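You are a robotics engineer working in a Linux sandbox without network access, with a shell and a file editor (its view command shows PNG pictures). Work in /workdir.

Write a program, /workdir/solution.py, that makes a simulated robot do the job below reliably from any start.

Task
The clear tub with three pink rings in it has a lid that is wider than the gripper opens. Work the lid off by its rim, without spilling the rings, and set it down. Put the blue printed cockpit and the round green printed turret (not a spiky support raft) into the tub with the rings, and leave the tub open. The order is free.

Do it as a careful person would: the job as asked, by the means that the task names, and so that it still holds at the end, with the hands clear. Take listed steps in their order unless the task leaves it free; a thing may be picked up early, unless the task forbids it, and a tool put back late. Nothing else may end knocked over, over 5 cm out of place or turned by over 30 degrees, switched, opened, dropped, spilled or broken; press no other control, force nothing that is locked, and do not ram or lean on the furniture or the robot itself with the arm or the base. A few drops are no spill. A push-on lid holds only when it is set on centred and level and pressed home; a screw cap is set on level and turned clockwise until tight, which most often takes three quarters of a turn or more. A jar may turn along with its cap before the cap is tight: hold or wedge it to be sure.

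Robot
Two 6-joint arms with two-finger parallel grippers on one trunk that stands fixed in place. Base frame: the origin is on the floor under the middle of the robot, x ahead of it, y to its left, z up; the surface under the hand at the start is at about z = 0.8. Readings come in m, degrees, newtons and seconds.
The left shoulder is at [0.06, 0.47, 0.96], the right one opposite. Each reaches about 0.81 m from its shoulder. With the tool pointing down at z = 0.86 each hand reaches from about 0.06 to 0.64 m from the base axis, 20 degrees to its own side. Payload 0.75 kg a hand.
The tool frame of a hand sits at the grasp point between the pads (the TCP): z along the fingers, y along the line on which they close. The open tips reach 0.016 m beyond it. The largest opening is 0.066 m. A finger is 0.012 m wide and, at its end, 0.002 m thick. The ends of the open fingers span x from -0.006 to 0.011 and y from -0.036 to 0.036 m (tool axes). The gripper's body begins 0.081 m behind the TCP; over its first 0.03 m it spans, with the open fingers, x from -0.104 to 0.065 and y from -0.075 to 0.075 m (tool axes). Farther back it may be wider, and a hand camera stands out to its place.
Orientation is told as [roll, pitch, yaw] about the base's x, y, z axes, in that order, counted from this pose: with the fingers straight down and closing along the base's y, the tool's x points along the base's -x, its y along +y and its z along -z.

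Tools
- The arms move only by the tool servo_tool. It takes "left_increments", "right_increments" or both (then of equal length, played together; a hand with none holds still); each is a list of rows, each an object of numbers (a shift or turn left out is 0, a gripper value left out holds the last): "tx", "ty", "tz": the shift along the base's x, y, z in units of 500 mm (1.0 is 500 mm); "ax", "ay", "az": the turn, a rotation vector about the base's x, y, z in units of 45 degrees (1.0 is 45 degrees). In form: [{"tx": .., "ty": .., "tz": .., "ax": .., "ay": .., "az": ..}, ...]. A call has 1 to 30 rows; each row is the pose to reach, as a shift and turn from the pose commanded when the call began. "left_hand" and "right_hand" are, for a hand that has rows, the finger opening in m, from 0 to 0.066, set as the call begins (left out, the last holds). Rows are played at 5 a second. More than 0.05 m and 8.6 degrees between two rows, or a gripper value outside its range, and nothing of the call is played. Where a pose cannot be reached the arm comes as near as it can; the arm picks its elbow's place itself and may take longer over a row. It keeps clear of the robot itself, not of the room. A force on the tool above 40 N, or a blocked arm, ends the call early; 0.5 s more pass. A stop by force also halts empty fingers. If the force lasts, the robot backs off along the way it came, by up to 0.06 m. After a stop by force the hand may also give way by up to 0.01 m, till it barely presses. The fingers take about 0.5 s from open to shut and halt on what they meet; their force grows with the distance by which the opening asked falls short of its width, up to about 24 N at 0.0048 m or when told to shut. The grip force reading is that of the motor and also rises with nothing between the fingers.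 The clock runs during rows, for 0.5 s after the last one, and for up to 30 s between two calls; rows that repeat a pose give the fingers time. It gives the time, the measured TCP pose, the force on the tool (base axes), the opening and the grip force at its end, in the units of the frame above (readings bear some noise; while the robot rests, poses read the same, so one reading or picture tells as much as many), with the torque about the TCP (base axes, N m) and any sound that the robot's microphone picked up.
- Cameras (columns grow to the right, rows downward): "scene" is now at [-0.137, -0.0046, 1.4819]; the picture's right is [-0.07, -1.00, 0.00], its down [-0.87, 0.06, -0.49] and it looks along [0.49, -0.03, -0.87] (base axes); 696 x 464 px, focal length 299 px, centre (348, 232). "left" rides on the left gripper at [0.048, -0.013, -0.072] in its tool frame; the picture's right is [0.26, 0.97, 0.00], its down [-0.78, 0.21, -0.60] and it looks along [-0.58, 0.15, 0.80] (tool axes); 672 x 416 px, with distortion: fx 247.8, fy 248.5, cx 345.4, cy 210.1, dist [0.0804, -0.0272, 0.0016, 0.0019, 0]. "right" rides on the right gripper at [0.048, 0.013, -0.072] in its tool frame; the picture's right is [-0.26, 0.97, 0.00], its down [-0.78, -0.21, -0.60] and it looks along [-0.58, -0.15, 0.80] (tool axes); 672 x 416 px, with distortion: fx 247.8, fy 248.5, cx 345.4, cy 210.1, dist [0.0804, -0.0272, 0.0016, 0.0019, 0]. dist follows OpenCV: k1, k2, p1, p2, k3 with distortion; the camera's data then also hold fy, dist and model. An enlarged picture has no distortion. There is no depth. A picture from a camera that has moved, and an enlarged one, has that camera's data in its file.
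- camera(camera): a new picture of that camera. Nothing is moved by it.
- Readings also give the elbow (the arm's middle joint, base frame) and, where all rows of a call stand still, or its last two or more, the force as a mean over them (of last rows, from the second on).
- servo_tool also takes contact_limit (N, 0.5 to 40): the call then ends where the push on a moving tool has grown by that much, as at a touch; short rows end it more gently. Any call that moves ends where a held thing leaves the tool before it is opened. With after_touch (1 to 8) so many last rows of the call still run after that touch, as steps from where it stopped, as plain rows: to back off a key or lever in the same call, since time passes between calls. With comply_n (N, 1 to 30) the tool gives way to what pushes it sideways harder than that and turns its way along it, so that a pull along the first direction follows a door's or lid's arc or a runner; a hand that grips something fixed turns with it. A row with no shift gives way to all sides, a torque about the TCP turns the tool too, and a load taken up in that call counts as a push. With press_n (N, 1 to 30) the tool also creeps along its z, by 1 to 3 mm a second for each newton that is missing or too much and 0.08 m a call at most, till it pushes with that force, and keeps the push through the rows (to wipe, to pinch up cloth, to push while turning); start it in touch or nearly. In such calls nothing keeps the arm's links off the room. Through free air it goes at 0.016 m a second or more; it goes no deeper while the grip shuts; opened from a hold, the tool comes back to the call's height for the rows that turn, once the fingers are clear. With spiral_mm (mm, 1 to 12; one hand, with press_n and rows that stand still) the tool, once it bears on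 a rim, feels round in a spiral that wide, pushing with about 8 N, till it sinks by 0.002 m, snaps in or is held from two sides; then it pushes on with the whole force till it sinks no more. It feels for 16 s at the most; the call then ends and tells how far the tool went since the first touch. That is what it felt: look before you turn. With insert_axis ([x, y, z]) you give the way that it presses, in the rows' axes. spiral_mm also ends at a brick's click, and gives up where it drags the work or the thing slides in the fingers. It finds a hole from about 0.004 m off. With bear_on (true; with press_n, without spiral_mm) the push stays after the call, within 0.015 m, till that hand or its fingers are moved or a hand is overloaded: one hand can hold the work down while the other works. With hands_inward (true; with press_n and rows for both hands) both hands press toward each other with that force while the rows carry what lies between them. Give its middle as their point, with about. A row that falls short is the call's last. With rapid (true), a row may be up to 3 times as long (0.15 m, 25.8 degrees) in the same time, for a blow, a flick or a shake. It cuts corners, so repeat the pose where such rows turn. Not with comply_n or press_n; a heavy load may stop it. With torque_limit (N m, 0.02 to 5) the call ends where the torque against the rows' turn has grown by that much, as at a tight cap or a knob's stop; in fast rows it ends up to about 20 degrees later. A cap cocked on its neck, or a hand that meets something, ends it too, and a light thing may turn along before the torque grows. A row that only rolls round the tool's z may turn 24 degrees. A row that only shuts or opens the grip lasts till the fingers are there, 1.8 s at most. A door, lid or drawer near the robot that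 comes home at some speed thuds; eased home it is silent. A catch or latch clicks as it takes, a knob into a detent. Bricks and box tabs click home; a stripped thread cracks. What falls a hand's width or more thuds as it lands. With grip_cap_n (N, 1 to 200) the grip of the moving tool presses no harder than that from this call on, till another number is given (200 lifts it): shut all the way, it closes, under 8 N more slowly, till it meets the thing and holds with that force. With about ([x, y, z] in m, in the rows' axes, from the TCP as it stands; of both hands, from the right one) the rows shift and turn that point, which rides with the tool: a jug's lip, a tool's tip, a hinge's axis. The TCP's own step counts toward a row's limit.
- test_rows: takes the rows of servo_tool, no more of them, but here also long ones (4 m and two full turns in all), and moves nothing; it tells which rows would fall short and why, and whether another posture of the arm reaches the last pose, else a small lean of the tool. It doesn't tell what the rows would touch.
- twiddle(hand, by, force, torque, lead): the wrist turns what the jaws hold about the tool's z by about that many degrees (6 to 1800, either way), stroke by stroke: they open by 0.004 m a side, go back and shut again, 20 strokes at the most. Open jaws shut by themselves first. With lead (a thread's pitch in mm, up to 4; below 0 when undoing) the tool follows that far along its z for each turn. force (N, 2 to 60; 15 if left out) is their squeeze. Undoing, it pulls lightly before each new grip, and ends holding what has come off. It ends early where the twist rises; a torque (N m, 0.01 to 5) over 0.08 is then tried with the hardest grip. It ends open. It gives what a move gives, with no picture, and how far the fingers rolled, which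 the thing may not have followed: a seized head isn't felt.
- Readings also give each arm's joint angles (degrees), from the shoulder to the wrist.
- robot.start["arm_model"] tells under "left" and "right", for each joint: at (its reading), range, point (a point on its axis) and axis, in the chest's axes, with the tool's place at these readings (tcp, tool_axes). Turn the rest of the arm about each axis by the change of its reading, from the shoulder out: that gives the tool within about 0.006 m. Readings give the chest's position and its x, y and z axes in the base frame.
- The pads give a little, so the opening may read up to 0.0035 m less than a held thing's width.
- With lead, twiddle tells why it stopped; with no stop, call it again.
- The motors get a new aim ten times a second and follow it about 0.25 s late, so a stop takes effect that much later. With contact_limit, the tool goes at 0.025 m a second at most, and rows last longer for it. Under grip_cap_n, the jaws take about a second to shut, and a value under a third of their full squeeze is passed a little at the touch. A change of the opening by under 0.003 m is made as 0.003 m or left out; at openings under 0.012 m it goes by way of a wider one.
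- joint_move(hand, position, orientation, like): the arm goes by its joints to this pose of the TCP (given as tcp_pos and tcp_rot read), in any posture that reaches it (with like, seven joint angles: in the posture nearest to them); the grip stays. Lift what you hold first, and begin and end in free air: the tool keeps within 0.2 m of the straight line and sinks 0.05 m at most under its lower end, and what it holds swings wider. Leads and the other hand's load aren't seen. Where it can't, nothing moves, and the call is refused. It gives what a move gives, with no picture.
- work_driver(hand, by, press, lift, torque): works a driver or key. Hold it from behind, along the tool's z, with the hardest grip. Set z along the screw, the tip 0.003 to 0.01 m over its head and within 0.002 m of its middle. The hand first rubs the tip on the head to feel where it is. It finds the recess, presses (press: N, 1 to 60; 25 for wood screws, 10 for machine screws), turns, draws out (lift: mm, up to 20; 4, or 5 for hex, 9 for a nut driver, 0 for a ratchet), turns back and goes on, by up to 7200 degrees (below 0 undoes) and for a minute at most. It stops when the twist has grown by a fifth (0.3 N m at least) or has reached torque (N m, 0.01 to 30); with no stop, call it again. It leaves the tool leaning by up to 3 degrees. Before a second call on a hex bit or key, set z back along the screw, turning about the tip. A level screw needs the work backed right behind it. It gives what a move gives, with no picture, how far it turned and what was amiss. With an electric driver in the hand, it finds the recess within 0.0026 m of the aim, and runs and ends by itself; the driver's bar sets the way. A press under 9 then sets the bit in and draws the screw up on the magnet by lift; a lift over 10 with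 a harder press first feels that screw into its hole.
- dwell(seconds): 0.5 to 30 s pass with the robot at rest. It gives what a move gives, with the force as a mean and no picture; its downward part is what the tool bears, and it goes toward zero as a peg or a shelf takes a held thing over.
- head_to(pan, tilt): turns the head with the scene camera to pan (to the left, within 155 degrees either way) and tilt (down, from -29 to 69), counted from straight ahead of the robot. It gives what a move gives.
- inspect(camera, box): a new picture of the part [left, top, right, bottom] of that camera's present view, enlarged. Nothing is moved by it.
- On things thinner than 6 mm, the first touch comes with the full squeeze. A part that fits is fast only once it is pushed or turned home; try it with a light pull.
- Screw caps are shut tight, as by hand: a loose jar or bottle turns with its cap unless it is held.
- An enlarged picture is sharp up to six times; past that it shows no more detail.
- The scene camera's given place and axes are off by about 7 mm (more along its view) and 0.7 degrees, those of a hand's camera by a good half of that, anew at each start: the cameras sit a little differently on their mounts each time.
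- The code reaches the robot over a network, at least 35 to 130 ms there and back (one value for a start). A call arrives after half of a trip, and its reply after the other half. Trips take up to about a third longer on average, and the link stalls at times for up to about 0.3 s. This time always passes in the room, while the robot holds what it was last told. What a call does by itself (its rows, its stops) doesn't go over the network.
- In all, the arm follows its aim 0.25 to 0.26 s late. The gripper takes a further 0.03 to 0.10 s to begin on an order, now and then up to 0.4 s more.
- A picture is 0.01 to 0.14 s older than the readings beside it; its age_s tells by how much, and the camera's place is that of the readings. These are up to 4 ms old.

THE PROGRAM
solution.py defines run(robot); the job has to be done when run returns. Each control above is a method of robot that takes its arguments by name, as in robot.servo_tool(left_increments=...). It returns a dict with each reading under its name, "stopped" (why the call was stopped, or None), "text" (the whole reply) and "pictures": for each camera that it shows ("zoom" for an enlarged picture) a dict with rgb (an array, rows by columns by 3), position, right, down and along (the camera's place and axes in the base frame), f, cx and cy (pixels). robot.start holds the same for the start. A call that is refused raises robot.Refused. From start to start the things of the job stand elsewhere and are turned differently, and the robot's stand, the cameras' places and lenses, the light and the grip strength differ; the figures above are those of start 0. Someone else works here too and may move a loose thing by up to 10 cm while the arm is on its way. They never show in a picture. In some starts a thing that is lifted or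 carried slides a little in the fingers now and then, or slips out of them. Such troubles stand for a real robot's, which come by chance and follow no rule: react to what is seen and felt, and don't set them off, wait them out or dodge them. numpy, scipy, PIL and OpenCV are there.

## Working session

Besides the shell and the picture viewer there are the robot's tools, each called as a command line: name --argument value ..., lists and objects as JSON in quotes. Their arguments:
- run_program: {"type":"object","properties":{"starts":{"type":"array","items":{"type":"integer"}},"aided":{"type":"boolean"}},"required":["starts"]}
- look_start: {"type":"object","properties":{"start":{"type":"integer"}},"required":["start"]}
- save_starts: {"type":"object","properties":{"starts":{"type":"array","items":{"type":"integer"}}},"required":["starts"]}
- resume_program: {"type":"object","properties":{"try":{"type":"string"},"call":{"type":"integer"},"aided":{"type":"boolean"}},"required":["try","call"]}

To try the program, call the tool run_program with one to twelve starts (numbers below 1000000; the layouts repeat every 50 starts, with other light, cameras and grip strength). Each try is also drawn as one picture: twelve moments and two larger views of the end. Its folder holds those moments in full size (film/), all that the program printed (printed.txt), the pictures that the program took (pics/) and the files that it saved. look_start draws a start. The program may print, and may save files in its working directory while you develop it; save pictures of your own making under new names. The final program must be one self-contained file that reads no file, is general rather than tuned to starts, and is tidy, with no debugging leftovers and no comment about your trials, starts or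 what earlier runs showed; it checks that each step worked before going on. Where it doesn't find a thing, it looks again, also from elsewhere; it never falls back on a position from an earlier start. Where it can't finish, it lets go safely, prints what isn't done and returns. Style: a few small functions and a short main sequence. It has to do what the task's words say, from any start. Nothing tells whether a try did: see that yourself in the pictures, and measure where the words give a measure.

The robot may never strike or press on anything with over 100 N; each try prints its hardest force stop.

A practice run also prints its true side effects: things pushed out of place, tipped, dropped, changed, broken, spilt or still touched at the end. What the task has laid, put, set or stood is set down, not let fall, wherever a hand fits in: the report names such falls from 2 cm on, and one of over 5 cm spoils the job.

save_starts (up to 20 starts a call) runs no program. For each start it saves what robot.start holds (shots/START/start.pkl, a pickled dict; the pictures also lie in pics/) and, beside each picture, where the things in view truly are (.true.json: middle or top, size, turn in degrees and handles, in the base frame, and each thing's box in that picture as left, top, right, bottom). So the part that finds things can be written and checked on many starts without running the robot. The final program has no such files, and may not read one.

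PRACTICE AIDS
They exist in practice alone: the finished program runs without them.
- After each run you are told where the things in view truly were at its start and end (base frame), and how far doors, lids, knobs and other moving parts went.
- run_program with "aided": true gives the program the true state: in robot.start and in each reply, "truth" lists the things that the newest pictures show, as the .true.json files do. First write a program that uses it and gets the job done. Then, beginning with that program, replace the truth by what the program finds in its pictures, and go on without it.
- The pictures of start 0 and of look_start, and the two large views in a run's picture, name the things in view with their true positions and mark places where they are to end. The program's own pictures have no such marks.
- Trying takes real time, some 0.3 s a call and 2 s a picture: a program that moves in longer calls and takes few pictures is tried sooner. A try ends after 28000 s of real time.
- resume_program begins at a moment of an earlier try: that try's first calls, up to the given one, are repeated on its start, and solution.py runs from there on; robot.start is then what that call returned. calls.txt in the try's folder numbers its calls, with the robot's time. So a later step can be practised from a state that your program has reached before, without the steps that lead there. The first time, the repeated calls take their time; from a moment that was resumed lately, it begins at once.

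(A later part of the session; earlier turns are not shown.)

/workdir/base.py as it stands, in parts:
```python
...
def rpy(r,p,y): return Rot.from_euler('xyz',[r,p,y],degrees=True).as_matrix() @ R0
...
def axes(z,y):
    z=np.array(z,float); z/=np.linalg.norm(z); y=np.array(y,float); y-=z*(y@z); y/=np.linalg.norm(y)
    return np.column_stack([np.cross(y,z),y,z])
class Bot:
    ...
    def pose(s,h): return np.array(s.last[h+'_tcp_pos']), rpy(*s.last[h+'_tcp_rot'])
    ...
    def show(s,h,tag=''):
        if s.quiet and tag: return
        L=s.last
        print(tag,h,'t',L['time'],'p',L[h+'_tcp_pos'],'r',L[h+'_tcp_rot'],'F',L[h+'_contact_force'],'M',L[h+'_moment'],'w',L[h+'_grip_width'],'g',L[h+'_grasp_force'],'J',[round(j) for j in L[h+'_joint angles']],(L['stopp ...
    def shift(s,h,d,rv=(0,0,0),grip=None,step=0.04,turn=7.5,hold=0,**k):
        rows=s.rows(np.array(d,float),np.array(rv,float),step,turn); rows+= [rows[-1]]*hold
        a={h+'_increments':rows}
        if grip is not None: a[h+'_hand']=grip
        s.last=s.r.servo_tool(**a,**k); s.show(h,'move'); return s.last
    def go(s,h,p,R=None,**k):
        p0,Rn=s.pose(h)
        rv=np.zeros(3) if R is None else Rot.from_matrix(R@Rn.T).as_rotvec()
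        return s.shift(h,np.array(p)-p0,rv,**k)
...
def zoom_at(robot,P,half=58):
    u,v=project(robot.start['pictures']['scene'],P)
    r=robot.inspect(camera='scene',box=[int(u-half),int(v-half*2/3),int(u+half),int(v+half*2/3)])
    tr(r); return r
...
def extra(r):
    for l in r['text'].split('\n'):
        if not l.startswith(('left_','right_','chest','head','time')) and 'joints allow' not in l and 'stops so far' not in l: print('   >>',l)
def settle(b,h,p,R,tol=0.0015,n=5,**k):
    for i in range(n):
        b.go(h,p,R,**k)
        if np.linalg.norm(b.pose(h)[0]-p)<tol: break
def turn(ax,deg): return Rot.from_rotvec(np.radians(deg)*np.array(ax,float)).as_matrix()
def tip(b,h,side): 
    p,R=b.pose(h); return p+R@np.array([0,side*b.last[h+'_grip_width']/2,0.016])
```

View /workdir/pics/a.png

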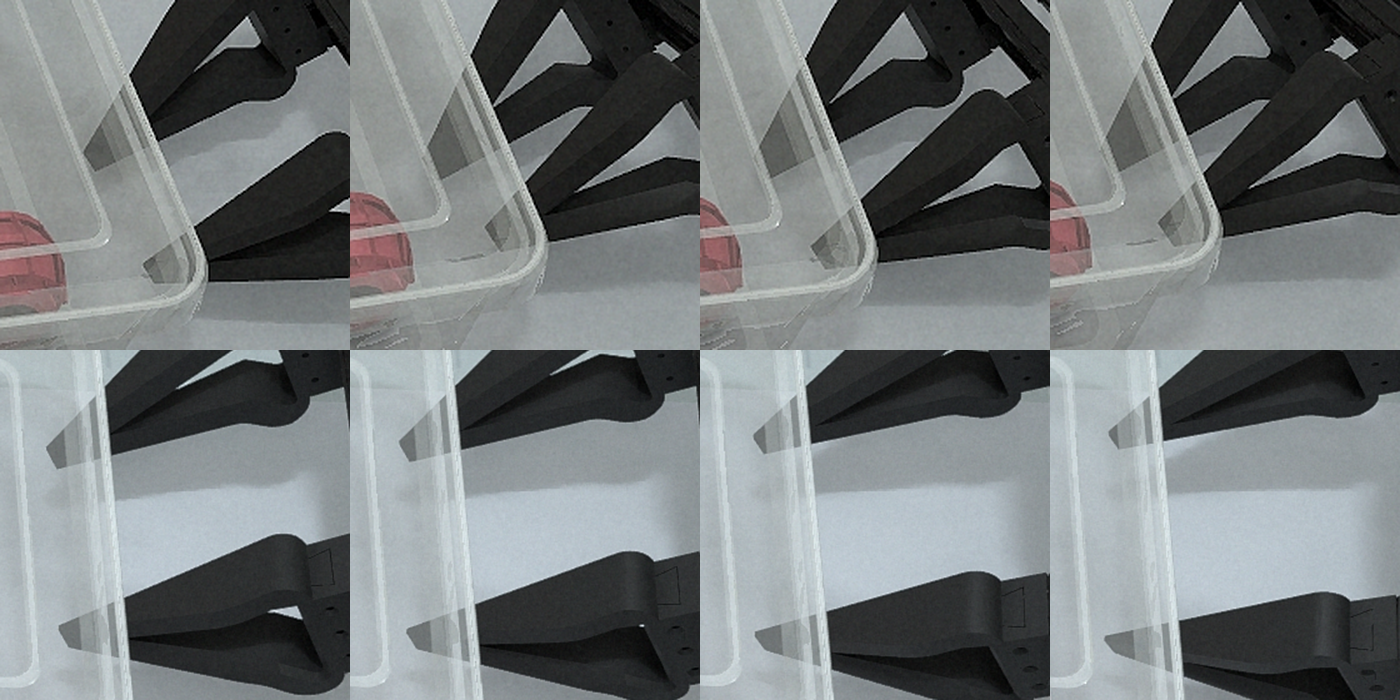

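```bash
cd /workdir; ls; cat base.py; echo ------; cat e5.py; echo -----; cat e8.py; cat last.sh; cat mont.py
```

```text
base.py
e1.py
e2.py
e3.py
e4.py
e5.py
e6.py
e7.py
e8.py
last.sh
mont.py
pics
pnp.py
runs
shots
solution.py
start0
tab.py
import numpy as np, cv2, pickle, math
from scipy.spatial.transform import Rotation as Rot
R0 = np.diag([-1.0, 1.0, -1.0])
def rpy(r,p,y): return Rot.from_euler('xyz',[r,p,y],degrees=True).as_matrix() @ R0
def to_rpy(R): return Rot.from_matrix(R@R0.T).as_euler('xyz',degrees=True)
def axes(z,y):
    z=np.array(z,float); z/=np.linalg.norm(z); y=np.array(y,float); y-=z*(y@z); y/=np.linalg.norm(y)
    return np.column_stack([np.cross(y,z),y,z])
class Bot:
    def __init__(s,robot):
        s.r=robot; s.last=robot.start; s.n=0; s.quiet=True
    def pose(s,h): return np.array(s.last[h+'_tcp_pos']), rpy(*s.last[h+'_tcp_rot'])
    def rows(s,d,rv,step=0.04,turn=7.5):
        n=max(1,math.ceil(np.linalg.norm(d)/step),math.ceil(np.degrees(np.linalg.norm(rv))/turn))
        return [dict(zip(('tx','ty','tz','ax','ay','az'),map(float,np.r_[d/0.5,np.degrees(rv)/45]*(i+1)/n))) for i in range(n)]
    def show(s,h,tag=''):
        if s.quiet and tag: return
        L=s.last
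        print(tag,h,'t',L['time'],'p',L[h+'_tcp_pos'],'r',L[h+'_tcp_rot'],'F',L[h+'_contact_force'],'M',L[h+'_moment'],'w',L[h+'_grip_width'],'g',L[h+'_grasp_force'],'J',[round(j) for j in L[h+'_joint angles']],(L['stopped'] or '')[:40])
    def shift(s,h,d,rv=(0,0,0),grip=None,step=0.04,turn=7.5,hold=0,**k):
        rows=s.rows(np.array(d,float),np.array(rv,float),step,turn); rows+= [rows[-1]]*hold
        a={h+'_increments':rows}
        if grip is not None: a[h+'_hand']=grip
        s.last=s.r.servo_tool(**a,**k); s.show(h,'move'); return s.last
    def go(s,h,p,R=None,**k):
        p0,Rn=s.pose(h)
        rv=np.zeros(3) if R is None else Rot.from_matrix(R@Rn.T).as_rotvec()
        return s.shift(h,np.array(p)-p0,rv,**k)
    def jm(s,h,p,R,like=None):
        k={} if like is None else {'like':like}
        s.last=s.r.joint_move(hand=h,position=list(map(float,p)),orientation=list(map(float,to_rpy(R))),**k); s.show(h,'jm'); return s.last
    def keep(s,name,o):
        pickle.dump(o,open(name+'.pkl','wb'))
def project(pic,P):
    d=np.array(P,float)-pic['position']
    return np.array([pic['cx']+pic['f']*(d@pic['right'])/(d@pic['along']), pic['cy']+pic['f']*(d@pic['down'])/(d@pic['along'])])
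def zoom_at(robot,P,half=58):
    u,v=project(robot.start['pictures']['scene'],P)
    r=robot.inspect(camera='scene',box=[int(u-half),int(v-half*2/3),int(u+half),int(v+half*2/3)])
    tr(r); return r
def tr(r,names=('print tub','print tub lid')):
    print('     ',[(t['name'][-3:],t['centre'],t['yaw'],t['tilt']) for t in r.get('truth',[]) if t['name'] in names])
def both(b,dl,dr,rl=(0,0,0),rr=(0,0,0),n=4,hold=0,**k):
    def mk(d,rv):
        rows=[dict(zip(('tx','ty','tz','ax','ay','az'),map(float,np.r_[np.array(d)/0.5,np.array(rv)/45]*(i+1)/n))) for i in range(n)]
        return rows+[rows[-1]]*hold
    b.last=b.r.servo_tool(left_increments=mk(dl,rl),right_increments=mk(dr,rr),**k); b.show('left'); b.show('right'); extra(b.last); return b.last
def extra(r):
    for l in r['text'].split('\n'):
        if not l.startswith(('left_','right_','chest','head','time')) and 'joints allow' not in l and 'stops so far' not in l: print('   >>',l)
def settle(b,h,p,R,tol=0.0015,n=5,**k):
    for i in range(n):
        b.go(h,p,R,**k)
        if np.linalg.norm(b.pose(h)[0]-p)<tol: break
def turn(ax,deg): return Rot.from_rotvec(np.radians(deg)*np.array(ax,float)).as_matrix()
def tip(b,h,side): 
    p,R=b.pose(h); return p+R@np.array([0,side*b.last[h+'_grip_width']/2,0.016])
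------
def run(robot):
    b=Bot(robot)
    tub=[np.array(t['centre']) for t in robot.start['truth'] if t['name']=='print tub'][0]
    th=np.radians(35)
    zl=np.array([0,-np.cos(th),-np.sin(th)]); RL=axes(zl,[1,0,0])
    th=np.radians(30)
    zr=np.array([0,np.cos(th),-np.sin(th)]); RR=axes(zr,[-1,0,0])
    GL=np.array([tub[0],tub[1]+0.092,0.842+0.006])-0.016*zl
    GR=np.array([tub[0]+0.033,tub[1]-0.092,0.842+0.009])-0.016*zr
    b.go('left',GL+[0,0.05,0.12],RL); b.go('right',GR+[0,-0.05,0.12],RR)
    for h,G,R,s in (('left',GL,RL,1),('right',GR,RR,-1)):
        b.go(h,G+[0,0.03*s,0.01],R); b.go(h,G+[0,0.02*s,0],R); b.go(h,G+[0,0.003*s,0],R,step=0.01)
    zoom_at(robot,tub+[0,0,0.03],80); robot.camera(camera='right'); robot.camera(camera='left')
    for i in range(3):
        both(b,[0,-0.008,0],[0,0.008,0],hold=2)
        zoom_at(robot,tub+[0,0,0.03],80)
    robot.camera(camera='right'); robot.camera(camera='left')
    for i in range(6):
        p,R=b.pose('right')
        A=R@np.array([0,0.034,0.016])
        r=b.shift('right',[0,0,0],rv=[0,-np.radians(5),0],turn=2,about=list(map(float,A))); extra(r)
        zoom_at(robot,tub+[0,-0.05,0.03],58); robot.camera(camera='right')
-----
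def run(robot):
    b=Bot(robot)
    tub=[np.array(t['centre']) for t in robot.start['truth'] if t['name']=='print tub'][0]
    th=np.radians(35)
    zl=np.array([0,-np.cos(th),-np.sin(th)]); RL=axes(zl,[1,0,0])
    GL=np.array([tub[0]-0.005,tub[1]+0.092,0.840+0.006])-0.016*zl
    th=np.radians(30); W=0.05
    zr=np.array([0,np.cos(th),-np.sin(th)]); RR=turn([0,0,1],2)@turn([0,1,0],8)@axes(zr,[-1,0,0])
    A=RR@np.array([0,-W/2,0.016])
    b.go('left',GL+[0,0.03,0.14],RL)
    P=np.array([tub[0],tub[1]-0.085,0.875+0.03])-A
    b.go('right',P+[0,-0.03,0.08],RR,grip=W); settle(b,'right',P,RR,0.004)
    r=b.shift('right',[0,0,0],hold=14,press_n=5,insert_axis=[0,0,-1]); extra(r); b.show('right')
    dz=tip(b,'right',-1)[2]-0.005-0.875; print('dz',dz)
    b.go('right',P+[0,-0.01,0.005],RR); b.go('right',P+[0,-0.04,0],RR)
    P=np.array([tub[0],tub[1]-0.091-0.022,0.835+dz])-A
    settle(b,'right',P,RR,0.002)
    b.go('left',GL+[0,0.03,0.01],RL); settle(b,'left',GL+[0,0.025,0],RL,0.003); b.go('left',GL+[0,0.0,0],RL,step=0.01)
    b.go('right',P+[0,0.018,0],RR,step=0.01)
    zoom_at(robot,tub+[0,0,0.03],80)
    done=False
    for N in (6,10,14,19,25):
        for i in range(6):
            e=N+b.last['right_contact_force'][1]
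            if abs(e)<1.5: break
            b.shift('right',[0,np.clip(e*0.0005,-0.004,0.004),0])
        print('N',N); b.show('right'); b.show('left')
        for i in range(8):
            p,Rn=b.pose('right'); e=N+b.last['right_contact_force'][1]
            r=b.shift('right',[0,np.clip(e*0.0005,-0.004,0.004),0],rv=[0,np.radians(4),0],turn=2,about=list(map(float,Rn@np.array([0,-W/2,0.016])))); extra(r)
            print('   A',(tip(b,'right',-1)-[0,0,dz]).round(4),'B',(tip(b,'right',1)-[0,0,dz]).round(4), r['right_contact_force'],r['right_moment'],r['left_contact_force'])
            z=zoom_at(robot,tub+[0,0,0.03],80)
            if 'pop' in r['text']: done=True; break
            if [t['tilt'] for t in z['truth'] if t['name']=='print tub'][0]>=3: break
        if done: break
        p,Rn=b.pose('right')
        b.shift('right',[0,0,0],rv=[0,-np.radians(4*min(i+1,3)),0],turn=2,about=list(map(float,Rn@np.array([0,-W/2,0.016]))))
    extra(b.shift('right',[0,-0.045,-0.004],step=0.01))
    zoom_at(robot,tub+[0,0,0.03],80)
    th=20; R=rpy(90-th,0,0); z=R[:,2]
    E=np.array([tub[0],tub[1]-0.1025,0.8695+dz])
    G=E+(0.008-0.016)*z
    b.go('right',G+[0,-0.04,0.03],R,grip=0.036); settle(b,'right',G+[0,-0.02,0],R,0.002)
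    r=b.shift('right',[0,0,0],hold=12,press_n=5,insert_axis=[0,1,0]); extra(r); b.show('right')
    zoom_at(robot,tub+[0,0,0.03],80)
    extra(b.shift('left',[0,0.04,0],step=0.01)); extra(b.shift('left',[0,0.06,0.14])); b.show('right')
    extra(b.shift('right',[0,0,0],grip=0.0,hold=4)); b.show('right')
    zoom_at(robot,tub+[0,0,0.03],80)
    extra(b.shift('right',[0,0,0.035],step=0.005)); b.show('right')
    zoom_at(robot,tub+[0,0,0.03],80); robot.camera(camera='right')
cat $(ls -d /workdir/runs/*|tail -${1:-1}|head -1)/printed.txt | cut -c1-${2:-200} | grep -v "^left_\|^right_\|^chest\|^head\|joints allow"
import sys
from PIL import Image, ImageDraw
out=sys.argv[1]; cols=int(sys.argv[2]); sc=float(sys.argv[3]); fs=sys.argv[4:]
ims=[Image.open(f).convert('RGB') for f in fs]
ims=[i.resize((int(i.width*sc),int(i.height*sc)),Image.LANCZOS) for i in ims]
w=max(i.width for i in ims); h=max(i.height for i in ims)
W=Image.new('RGB',(w*cols,h*((len(ims)+cols-1)//cols)))
for k,i in enumerate(ims):
    ImageDraw.Draw(i).text((3,3),fs[k].replace('runs/','').replace('/pics',''),fill=(255,255,0))
    W.paste(i,((k%cols)*w,(k//cols)*h))
W.save(out)
```

```bash
cd /workdir; ls runs; cat runs/007*/printed.txt | cut -c1-260; ls runs/007*/pics runs/007*/film
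```

```text
002_start1
003_start0
004_start0
005_start0
006_start3
007_start3
008_start1
009_start1
010_start1
move left t 3.4 p [0.3281, 0.0564, 0.9824] r [-0.8, -55.1, -90.2] F [-1.3, -0.3, 3.6] M [0.16, -0.22, 0.21] w 0.0659 g 0.1 J [42.6, 9.6, 0.0, 110.2, 69.7, 41.0, -96.4] stop None
move right t 6.7 p [0.3591, -0.2565, 0.9816] r [2.1, -60.1, 89.0] F [-11.5, -0.2, 0.4] M [-0.25, -0.12, -0.11] w 0.0659 g 0.1 J [7.6, 1.0, 0.0, 125.4, 68.1, 68.3, -119.3] stop None
move left t 7.9 p [0.3313, 0.0346, 0.8689] r [-0.2, -55.2, -90.2] F [3.6, -0.2, 3.6] M [-0.15, 0.17, -0.28] w 0.0659 g 0.1 J [44.9, 25.5, 0.0, 112.3, 94.1, 35.9, -125.1] stop None
move left t 8.7 p [0.3262, 0.0278, 0.8529] r [-0.7, -54.4, -89.1] F [-7.1, 9.1, 4.2] M [-0.16, 0.14, -0.3] w 0.0659 g 0.1 J [46.4, 27.7, 0.0, 112.0, 97.3, 34.4, -127.4] stop None
move left t 9.8 p [0.3309, 0.0094, 0.8567] r [-0.1, -54.9, -89.8] F [-8.0, 10.0, 5.1] M [-0.18, 0.21, -0.09] w 0.0659 g 0.0 J [47.7, 29.3, 0.0, 108.0, 95.8, 33.6, -124.5] stop None
move right t 11.0 p [0.367, -0.2345, 0.8748] r [-1.2, -60.1, 91.1] F [2.2, -1.2, 5.5] M [0.17, 0.07, 0.24] w 0.0659 g 0.1 J [11.5, 18.1, 0.0, 129.1, 81.8, 59.0, -142.5] stop None
move right t 11.7 p [0.3637, -0.2274, 0.8585] r [0.0, -60.1, 90.0] F [1.7, -1.8, 5.2] M [0.23, 0.09, 0.24] w 0.0659 g 0.0 J [12.9, 21.0, 0.0, 129.3, 84.6, 58.0, -145.3] stop None
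move right t 12.7 p [0.3582, -0.2103, 0.8552] r [1.0, -59.9, 89.3] F [-9.1, -3.6, 6.4] M [0.2, 0.07, 0.32] w 0.0659 g 0.1 J [16.2, 21.5, 0.0, 129.3, 87.2, 56.4, -145.1] stop None
      print tub [0.33, -0.1, 0.836] yaw -90.0 tilt 0 [0.8, 0.872]
      print tub lid [0.33, -0.1, 0.87] yaw -90.0 tilt 0 [0.864, 0.875]
 left t 14.6 p [0.3348, 0.007, 0.8574] r [-0.1, -54.7, -89.3] F [-12.2, 24.5, 7.8] M [-0.24, 0.36, -0.25] w 0.0659 g 0.0 J [47.7, 29.6, 0.0, 107.1, 95.0, 33.1, -123.2] stop None
 right t 14.6 p [0.3603, -0.2086, 0.8551] r [0.9, -59.8, 88.8] F [-7.9, -17.9, 10.1] M [0.24, 0.2, 0.66] w 0.0659 g 0.1 J [16.5, 21.6, 0.0, 129.0, 87.7, 55.9, -144.8] stop None
      print tub [0.333, -0.099, 0.836] yaw -91.0 tilt 0 [0.8, 0.872]
      print tub lid [0.333, -0.099, 0.87] yaw -91.0 tilt 0 [0.864, 0.875]
 left t 15.8 p [0.3373, 0.0067, 0.8571] r [-0.1, -54.5, -89.3] F [-0.4, 1.5, -1.1] M [0.06, -0.02, 0.15] w 0.0659 g 0.1 J [47.5, 29.9, 0.0, 106.6, 94.1, 33.0, -122.4] stop stopped in row 3 (left hand): the force on the tool passed its limit at 40 N (the readin
 right t 15.8 p [0.3624, -0.2093, 0.8552] r [0.4, -59.7, 89.0] F [4.3, -0.2, 1.2] M [-0.29, -0.02, 0.06] w 0.0659 g 0.1 J [16.4, 21.6, 0.0, 128.9, 87.7, 55.7, -145.0] stop stopped in row 3 (left hand): the force on the tool passed its limit at 40 N (the readin
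   >> stops so far: 1, the hardest at 40 N
   >> stopped in row 3 (left hand): the force on the tool passed its limit at 40 N (the readings are from after the stop); the commanded pose is now the measured one
      print tub [0.335, -0.099, 0.836] yaw -91.0 tilt 0 [0.8, 0.872]
      print tub lid [0.335, -0.099, 0.87] yaw -91.0 tilt 0 [0.864, 0.875]
 left t 17.6 p [0.3387, 0.0068, 0.8571] r [0.3, -54.1, -89.6] F [-10.1, 25.9, 7.2] M [-0.15, 0.48, -0.61] w 0.0659 g 0.1 J [47.5, 29.9, 0.0, 106.2, 93.1, 32.7, -121.6] stop None
 right t 17.6 p [0.3631, -0.2092, 0.855] r [0.3, -59.6, 88.9] F [-5.2, -18.4, 5.5] M [0.21, 0.28, 0.85] w 0.0659 g 0.0 J [16.4, 21.6, 0.0, 128.9, 88.0, 55.5, -145.0] stop None
   >> stops so far: 1, the hardest at 40 N
      print tub [0.336, -0.099, 0.836] yaw -91.0 tilt 0 [0.8, 0.872]
      print tub lid [0.336, -0.099, 0.87] yaw -91.0 tilt 0 [0.864, 0.875]
move right t 19.0 p [0.3654, -0.2093, 0.856] r [-8.5, -59.4, 96.0] F [7.4, -17.3, 3.1] M [0.23, 0.46, 1.05] w 0.0659 g 0.1 J [16.8, 20.8, 0.0, 130.4, 91.6, 54.0, -151.1] stop None
   >> stops so far: 1, the hardest at 40 N
      print tub [0.338, -0.099, 0.836] yaw -91.0 tilt 0 [0.8, 0.872]
      print tub lid [0.338, -0.099, 0.87] yaw -91.0 tilt 0 [0.864, 0.875]
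move right t 20.2 p [0.3654, -0.2098, 0.8558] r [-16.1, -58.4, 102.3] F [10.1, -13.2, -3.7] M [0.17, 0.36, 0.7] w 0.0659 g 0.1 J [17.2, 20.1, 0.0, 132.1, 95.2, 52.6, -157.1] stop None
   >> stops so far: 1, the hardest at 40 N
      print tub [0.338, -0.099, 0.836] yaw -91.0 tilt 0 [0.8, 0.872]
      print tub lid [0.338, -0.099, 0.87] yaw -91.0 tilt 0 [0.864, 0.875]
move right t 21.5 p [0.3647, -0.2105, 0.8564] r [-24.4, -56.7, 108.7] F [13.3, -12.2, -8.4] M [0.18, 0.33, 0.48] w 0.0659 g 0.1 J [18.0, 19.1, 0.0, 134.2, 99.9, 51.0, -164.4] stop None
   >> stops so far: 1, the hardest at 40 N
      print tub [0.338, -0.099, 0.836] yaw -91.0 tilt 0 [0.8, 0.872]
      print tub lid [0.338, -0.099, 0.87] yaw -91.0 tilt 0 [0.864, 0.875]
move right t 22.8 p [0.3636, -0.2116, 0.8564] r [-31.4, -55.2, 114.1] F [12.9, -12.4, -10.8] M [0.2, 0.32, 0.35] w 0.0659 g 0.1 J [18.4, 18.7, 0.0, 136.2, 104.9, 50.8, -171.8] stop None
   >> heard: pop
   >> stops so far: 1, the hardest at 40 N
      print tub [0.338, -0.099, 0.836] yaw -91.0 tilt 0 [0.8, 0.873]
      print tub lid [0.338, -0.099, 0.87] yaw -91.0 tilt 0 [0.864, 0.877]
move right t 24.1 p [0.3636, -0.2115, 0.8573] r [-33.6, -54.0, 116.0] F [12.1, -11.4, -12.6] M [0.17, 0.31, 0.27] w 0.0659 g 0.2 J [18.7, 18.1, 0.0, 136.6, 106.0, 50.1, -173.9] stop None
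   >> right hand out of reach, approached as far as the arm can: row 3 (row 3: joint 6 at its end (1 is at the shoulder); short by 0.002 m and 3.0 degrees)
   >> stops so far: 1, the hardest at 40 N
      print tub [0.338, -0.1, 0.837] yaw -91.0 tilt 1 [0.8, 0.875]
      print tub lid [0.338, -0.099, 0.872] yaw -91.0 tilt 1 [0.865, 0.879]
move right t 25.4 p [0.3641, -0.2116, 0.8614] r [-34.8, -53.2, 117.0] F [12.5, -11.8, -12.4] M [0.32, 0.35, 0.09] w 0.0659 g 0.0 J [18.9, 17.1, 0.0, 136.8, 105.9, 49.4, -174.1] stop None
   >> right hand out of reach, approached as far as the arm can: row 3 (row 3: joint 6 at its end (1 is at the shoulder); short by 0.003 m and 4.0 degrees)
   >> stops so far: 1, the hardest at 40 N
      print tub [0.339, -0.1, 0.839] yaw -91.0 tilt 1 [0.8, 0.878]
      print tub lid [0.339, -0.099, 0.874] yaw -91.0 tilt 2 [0.865, 0.883]
runs/007_start3/film:
00_0s.png
01_0s.png
02_7s.png
03_7s.png
04_13s.png
05_13s.png
06_18s.png
07_18s.png
08_23s.png
09_23s.png
10_26s.png
11_26s.png

runs/007_start3/pics:
000_left.json
000_left.png
000_right.json
000_right.png
000_scene.json
000_scene.png
011_zoom.json
011_zoom.png
012_right.json
012_right.png
013_left.json
013_left.png
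015_zoom.json
015_zoom.png
017_zoom.json
017_zoom.png
019_zoom.json
019_zoom.png
020_right.json
020_right.png
022_left.json
022_left.png
024_zoom.json
024_zoom.png
025_right.json
025_right.png
027_zoom.json
027_zoom.png
028_right.json
028_right.png
030_zoom.json
030_zoom.png
031_right.json
031_right.png
034_zoom.json
034_zoom.png
035_right.json
035_right.png
037_zoom.json
037_zoom.png
038_right.json
038_right.png
040_zoom.json
040_zoom.png
041_right.json
041_right.png
```

```bash
cd /workdir; python3 mont.py /tmp/m.png 2 1 runs/007_start3/pics/019_zoom.png runs/007_start3/pics/034_zoom.png runs/007_start3/pics/020_right.png runs/007_start3/pics/035_right.png
```

```text
(no output)
```

View /tmp/m.png

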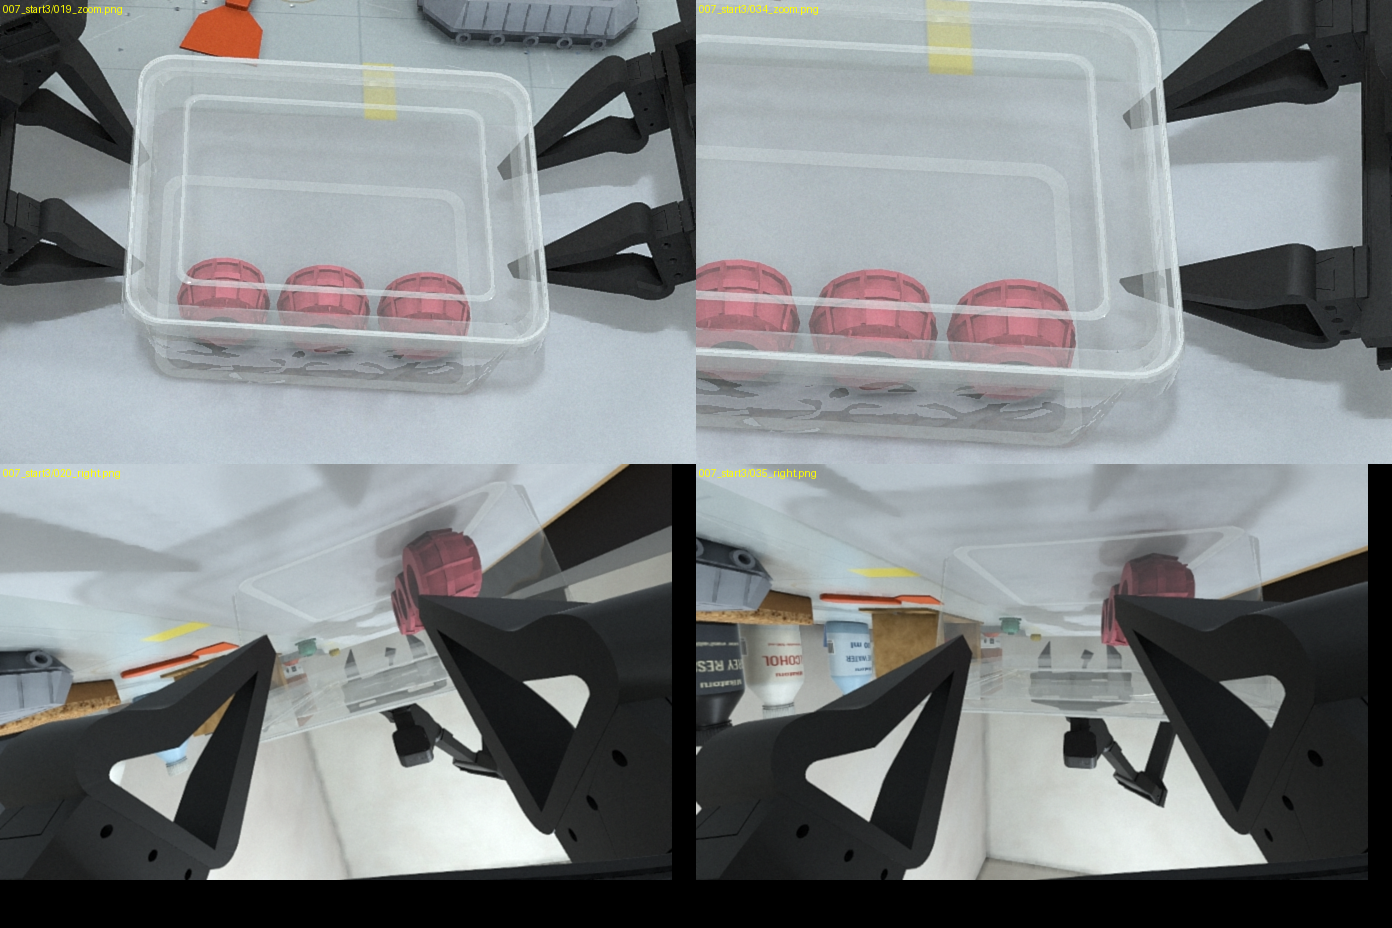

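View /workdir/start0/pics/000_scene.png

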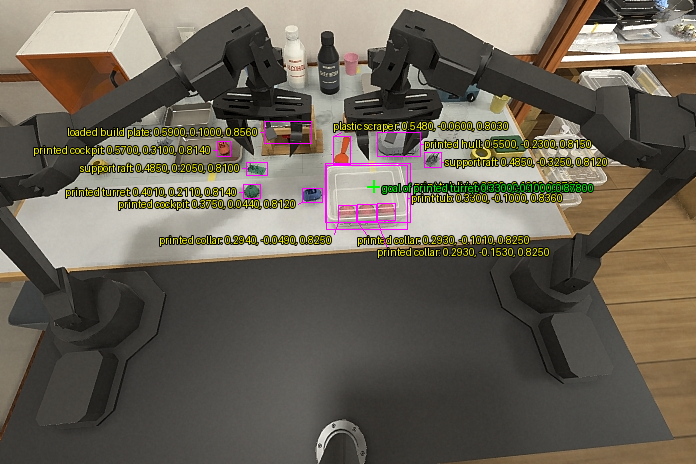

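```bash
cd /workdir; cat > ik.py <<'E'
import pickle, numpy as np
from scipy.spatial.transform import Rotation as Rot
from scipy.optimize import least_squares
from base import *
S=pickle.load(open('shots/0/start.pkl','rb'))
M=S['arm_model']
def fk(h,q):
    m=M[h]; R=np.eye(3); t=np.zeros(3)
    for j,a in zip(m['joints'],q):
        Rj=Rot.from_rotvec(np.radians(a-j['at'])*np.array(j['axis'])).as_matrix(); p=np.array(j['point'])
        t=R@(p-Rj@p)+t; R=R@Rj
    return R@np.array(m['tcp'])+t+[0,0,0.96], R@np.array(m['tool_axes']).T
def ik(h,p,R,q0):
    def f(q):
        P,Q=fk(h,np.insert(q,2,0)); return np.r_[P-p,0.2*Rot.from_matrix(Q@R.T).as_rotvec()]
    r=least_squares(f,np.delete(np.array(q0,float),2)); return np.insert(r.x,2,0),np.linalg.norm(r.fun)
if __name__=='__main__':
    import pprint; pprint.pprint(M['right'],width=200)
E
python3 ik.py; cat runs/010*/printed.txt | cut -c1-200 | head -40
```

```text
{'at': [59.75, 9.26, 0.0, 73.15, -0.03, 98.33, 59.64],
 'axis': [[0.0, 0.0, 1.0], [-0.8638, 0.5038, 0.0], [0.0, 0.0, 0.0], [-0.8638, 0.5038, 0.0], [0.4994, 0.8562, 0.1321], [-0.8638, 0.5039, -0.0006], [-0.006, -0.0114, -0.9999]],
 'point': [[0.06, -0.47, -0.0481], [0.06, -0.47, 0.0], [0.06, -0.47, 0.0], [0.1139, -0.3775, 0.2865], [0.2138, -0.2063, 0.3129], [0.2638, -0.1207, 0.3261], [0.2631, -0.1219, 0.2214]],
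 'range': [[-175.0, 175.0], [-104.0, 70.0], [0.0, 0.0], [2.0, 178.0], [-175.0, 175.0], [-105.0, 126.0], [-175.0, 175.0]],
 'slides': [False, False, False, False, False, False, False],
 'tcp': [0.2626, -0.1229, 0.1264],
 'tool_axes': [[-1.0, -0.001, 0.0052], [-0.001, 0.9999, -0.0114], [-0.0052, -0.0114, -0.9999]]}
 right t 11.6 p [0.3098, -0.2997, 0.8933] r [14.5, -60.3, 79.8] F [3.0, -2.9, 12.0] M [0.29, -0.03, 0.24] w 0.05 g 0.1 J [-1, 10, 0, 138, 68, 69, -138] 
dz 0.0025238421627636898
      [('tub', [0.33, -0.2, 0.836], -90.0, 0), ('lid', [0.33, -0.2, 0.87], -90.0, 0)]
N 6
 right t 26.3 p [0.307, -0.3056, 0.8464] r [17.0, -58.9, 76.8] F [6.8, -8.4, -3.4] M [0.27, 0.06, 0.22] w 0.05 g 0.1 J [-2, 19, 0, 139, 71, 66, -146] 
 left t 26.3 p [0.3263, -0.0949, 0.8583] r [0.5, -55.6, -90.3] F [-6.3, 12.1, 5.5] M [-0.02, 0.18, -0.14] w 0.0659 g 0.0 J [56, 40, 0, 86, 85, 27, -105] 
   A [ 0.3277 -0.2916  0.8323] B [ 0.2787 -0.2927  0.8431] [-10.3, -2.1, 1.8] [-0.32, -0.21, -0.27] [-5.1, 10.7, 5.1]
      [('tub', [0.33, -0.199, 0.836], -90.0, 0), ('lid', [0.33, -0.199, 0.87], -90.0, 0)]
   A [ 0.3282 -0.2913  0.8334] B [ 0.2801 -0.2924  0.8471] [-10.9, -4.6, 2.7] [-0.35, -0.32, -0.28] [-5.3, 10.7, 5.0]
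      [('tub', [0.331, -0.198, 0.837], -90.0, 1), ('lid', [0.331, -0.198, 0.871], -90.0, 1)]
   A [ 0.3282 -0.2908  0.8323] B [ 0.281  -0.2919  0.8489] [-11.4, -6.2, 3.9] [-0.35, -0.35, -0.25] [-4.0, 11.5, 5.8]
      [('tub', [0.331, -0.198, 0.838], -90.0, 1), ('lid', [0.331, -0.197, 0.871], -90.0, 1)]
   A [ 0.3281 -0.2905  0.8331] B [ 0.2822 -0.2916  0.8534] [-12.4, -6.7, 4.8] [-0.26, -0.26, -0.17] [-3.8, 10.5, 5.0]
      [('tub', [0.332, -0.198, 0.839], -90.0, 2), ('lid', [0.332, -0.197, 0.873], -90.0, 2)]
   A [ 0.3279 -0.2904  0.8337] B [ 0.2836 -0.2915  0.8569] [-10.8, -4.7, 4.8] [-0.26, -0.29, -0.22] [-2.9, 9.5, 5.1]
      [('tub', [0.333, -0.198, 0.84], -90.0, 3), ('lid', [0.333, -0.196, 0.874], -90.0, 3)]
N 10
 right t 34.8 p [0.3083, -0.3049, 0.8466] r [32.5, -55.5, 63.7] F [12.7, -8.6, -6.4] M [0.24, 0.29, 0.33] w 0.05 g 0.0 J [-1, 21, 0, 136, 67, 69, -136] 
 left t 34.8 p [0.329, -0.0939, 0.8577] r [0.9, -55.5, -90.5] F [-2.4, 10.4, 5.5] M [0.0, 0.09, -0.22] w 0.0659 g 0.1 J [56, 40, 0, 86, 85, 27, -105] 
   A [ 0.3283 -0.2904  0.8299] B [ 0.2814 -0.2913  0.8471] [-7.0, -9.5, -1.0] [-0.32, -0.32, -0.23] [-3.2, 11.0, 4.6]
      [('tub', [0.332, -0.198, 0.837], -91.0, 1), ('lid', [0.332, -0.197, 0.871], -91.0, 1)]
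   A [ 0.3294 -0.2897  0.8326] B [ 0.2834 -0.291   0.8529] [-10.7, -7.0, 3.8] [-0.31, -0.38, -0.28] [-3.2, 10.6, 6.8]
      [('tub', [0.333, -0.197, 0.839], -90.0, 2), ('lid', [0.333, -0.196, 0.873], -90.0, 2)]
   A [ 0.3294 -0.2893  0.8321] B [ 0.2849 -0.2905  0.8553] [-10.4, -9.4, 4.5] [-0.32, -0.42, -0.27] [-3.1, 11.7, 5.5]
      [('tub', [0.334, -0.197, 0.84], -90.0, 3), ('lid', [0.334, -0.195, 0.874], -90.0, 3)]
N 14
 right t 41.0 p [0.3087, -0.3035, 0.8456] r [32.6, -55.2, 63.4] F [12.2, -12.8, -7.6] M [0.24, 0.34, 0.33] w 0.05 g 0.0 J [-1, 21, 0, 135, 67, 68, -135] 
 left t 41.0 p [0.3308, -0.0929, 0.8576] r [1.0, -55.5, -90.5] F [-2.1, 10.5, 5.3] M [0.02, 0.12, -0.26] w 0.0659 g 0.0 J [56, 40, 0, 86, 84, 27, -105] 
   A [ 0.3295 -0.2893  0.8297] B [ 0.2825 -0.2901  0.8466] [-8.5, -10.7, -0.6] [-0.39, -0.45, -0.26] [-1.8, 11.6, 5.8]
      [('tub', [0.334, -0.197, 0.837], -91.0, 1), ('lid', [0.334, -0.196, 0.871], -91.0, 1)]
   A [ 0.3308 -0.2888  0.8316] B [ 0.285  -0.2897  0.8514] [-10.2, -12.1, 4.1] [-0.31, -0.41, -0.22] [-2.2, 12.7, 5.6]
      [('tub', [0.335, -0.196, 0.839], -90.0, 2), ('lid', [0.335, -0.195, 0.873], -90.0, 2)]
   A [ 0.3306 -0.2883  0.8321] B [ 0.286 -0.289  0.855] [-11.5, -13.4, 4.8] [-0.29, -0.44, -0.17] [-1.3, 12.6, 5.3]
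      [('tub', [0.336, -0.196, 0.841], -90.0, 3), ('lid', [0.336, -0.194, 0.875], -90.0, 3)]
N 19
 right t 46.7 p [0.3094, -0.302, 0.8454] r [32.5, -54.8, 63.1] F [10.8, -17.9, -6.0] M [0.22, 0.51, 0.45] w 0.05 g 0.7 J [-1, 21, 0, 136, 67, 68, -135] 
 left t 46.7 p [0.3331, -0.0916, 0.8569] r [1.2, -55.4, -90.5] F [-1.9, 13.5, 7.1] M [0.04, 0.15, -0.32] w 0.0659 g 0.0 J [56, 40, 0, 86, 84, 27, -105] 
   A [ 0.3309 -0.2881  0.8297] B [ 0.2838 -0.2887  0.8465] [-6.4, -15.3, -2.2] [-0.44, -0.48, -0.19] [-0.7, 12.6, 6.5]
      [('tub', [0.335, -0.196, 0.837], -91.0, 1), ('lid', [0.335, -0.195, 0.871], -91.0, 1)]
   A [ 0.3313 -0.2873  0.832 ] B [ 0.2853 -0.2878  0.8516] [-10.4, -15.7, 4.6] [-0.36, -0.55, -0.24] [-1.5, 14.6, 5.7]
```

```bash
cd /workdir; cat > e9.py <<'E'
def clamp(b,N):
    for i in range(8):
        e=N+b.last['right_contact_force'][1]
        if abs(e)<1.5: break
        b.shift('right',[0,np.clip(e*0.0006,-0.004,0.004),0])
def run(robot):
    b=Bot(robot)
    tub=[np.array(t['centre']) for t in robot.start['truth'] if t['name']=='print tub'][0]
    th=np.radians(35)
    zl=np.array([0,-np.cos(th),-np.sin(th)]); RL=axes(zl,[1,0,0])
    XA=0.015
    GL=np.array([tub[0]+XA,tub[1]+0.092,0.842+0.005])-0.016*zl
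    th=np.radians(30); W=0.066; dz=0.008
    zr=np.array([0,np.cos(th),-np.sin(th)]); RR=turn([0,0,1],5)@axes(zr,[-1,0,0])
    a=np.array([0,-W/2,0.016]); A=RR@a
    P=np.array([tub[0]+XA,tub[1]-0.091-0.02,0.840+dz])-A
    b.go('left',GL+[0,0.04,0.12],RL); b.go('right',P+[0,-0.02,0.12],RR)
    b.go('right',P+[0,-0.01,0.01],RR); settle(b,'right',P,RR,0.002)
    b.go('left',GL+[0,0.03,0.01],RL); settle(b,'left',GL+[0,0.02,0],RL,0.003); b.go('left',GL+[0,-0.004,0],RL,step=0.01)
    zoom_at(robot,tub+[0,0,0.03],80)
    b.go('right',P+[0,0.014,0],RR,step=0.01)
    clamp(b,17); b.show('right'); b.show('left')
    zoom_at(robot,tub+[0,-0.05,0.03],58); robot.camera(camera='right'); robot.inspect(camera='left',box=[200,80,500,266])
    done=False
    for i in range(9):
        p,Rn=b.pose('right'); e=17+b.last['right_contact_force'][1]
        r=b.shift('right',[0,np.clip(e*0.0005,-0.003,0.003),0],rv=[0,np.radians(3.5),0],turn=2,about=list(map(float,Rn@a))); extra(r)
        print('   A',(tip(b,'right',-1)-[0,0,dz]).round(4),'B',(tip(b,'right',1)-[0,0,dz]).round(4), r['right_contact_force'],r['right_moment'],r['left_contact_force'])
        z=zoom_at(robot,tub+[0,-0.05,0.03],58)
        if 'pop' in r['text']: done=True; break
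        if [t['tilt'] for t in z['truth'] if t['name']=='print tub'][0]>=4: break
    robot.camera(camera='right'); robot.inspect(camera='left',box=[200,80,500,266])
    p,Rn=b.pose('right')
    b.shift('right',[0,0,0],rv=[0,-np.radians(8),0],turn=2,about=list(map(float,Rn@a)))
    extra(b.shift('right',[0,-0.045,-0.002],step=0.01))
    zoom_at(robot,tub+[0,0,0.03],80)
    if not done: return
    th=20; R=rpy(90-th,0,0); z=R[:,2]
    E=np.array([tub[0],tub[1]-0.1025,0.8695+dz])
    G=E+(0.008-0.016)*z
    b.go('right',G+[0,-0.04,0.03],R,grip=0.036); settle(b,'right',G+[0,-0.02,0],R,0.002)
    r=b.shift('right',[0,0,0],hold=12,press_n=5,insert_axis=[0,1,0]); extra(r); b.show('right')
    zoom_at(robot,tub+[0,0,0.03],80)
    extra(b.shift('left',[0,0.04,0],step=0.01)); extra(b.shift('left',[0,0.06,0.14])); b.show('right')
    extra(b.shift('right',[0,0,0],grip=0.0,hold=4)); b.show('right')
    zoom_at(robot,tub+[0,0,0.03],80)
    for i in range(4):
        extra(b.shift('right',[0,0,0.03],step=0.005)); b.show('right')
        zoom_at(robot,tub+[0,0,0.03],80)
    robot.camera(camera='right')
E
cat base.py e9.py > solution.py
```

```text
(no output)
```

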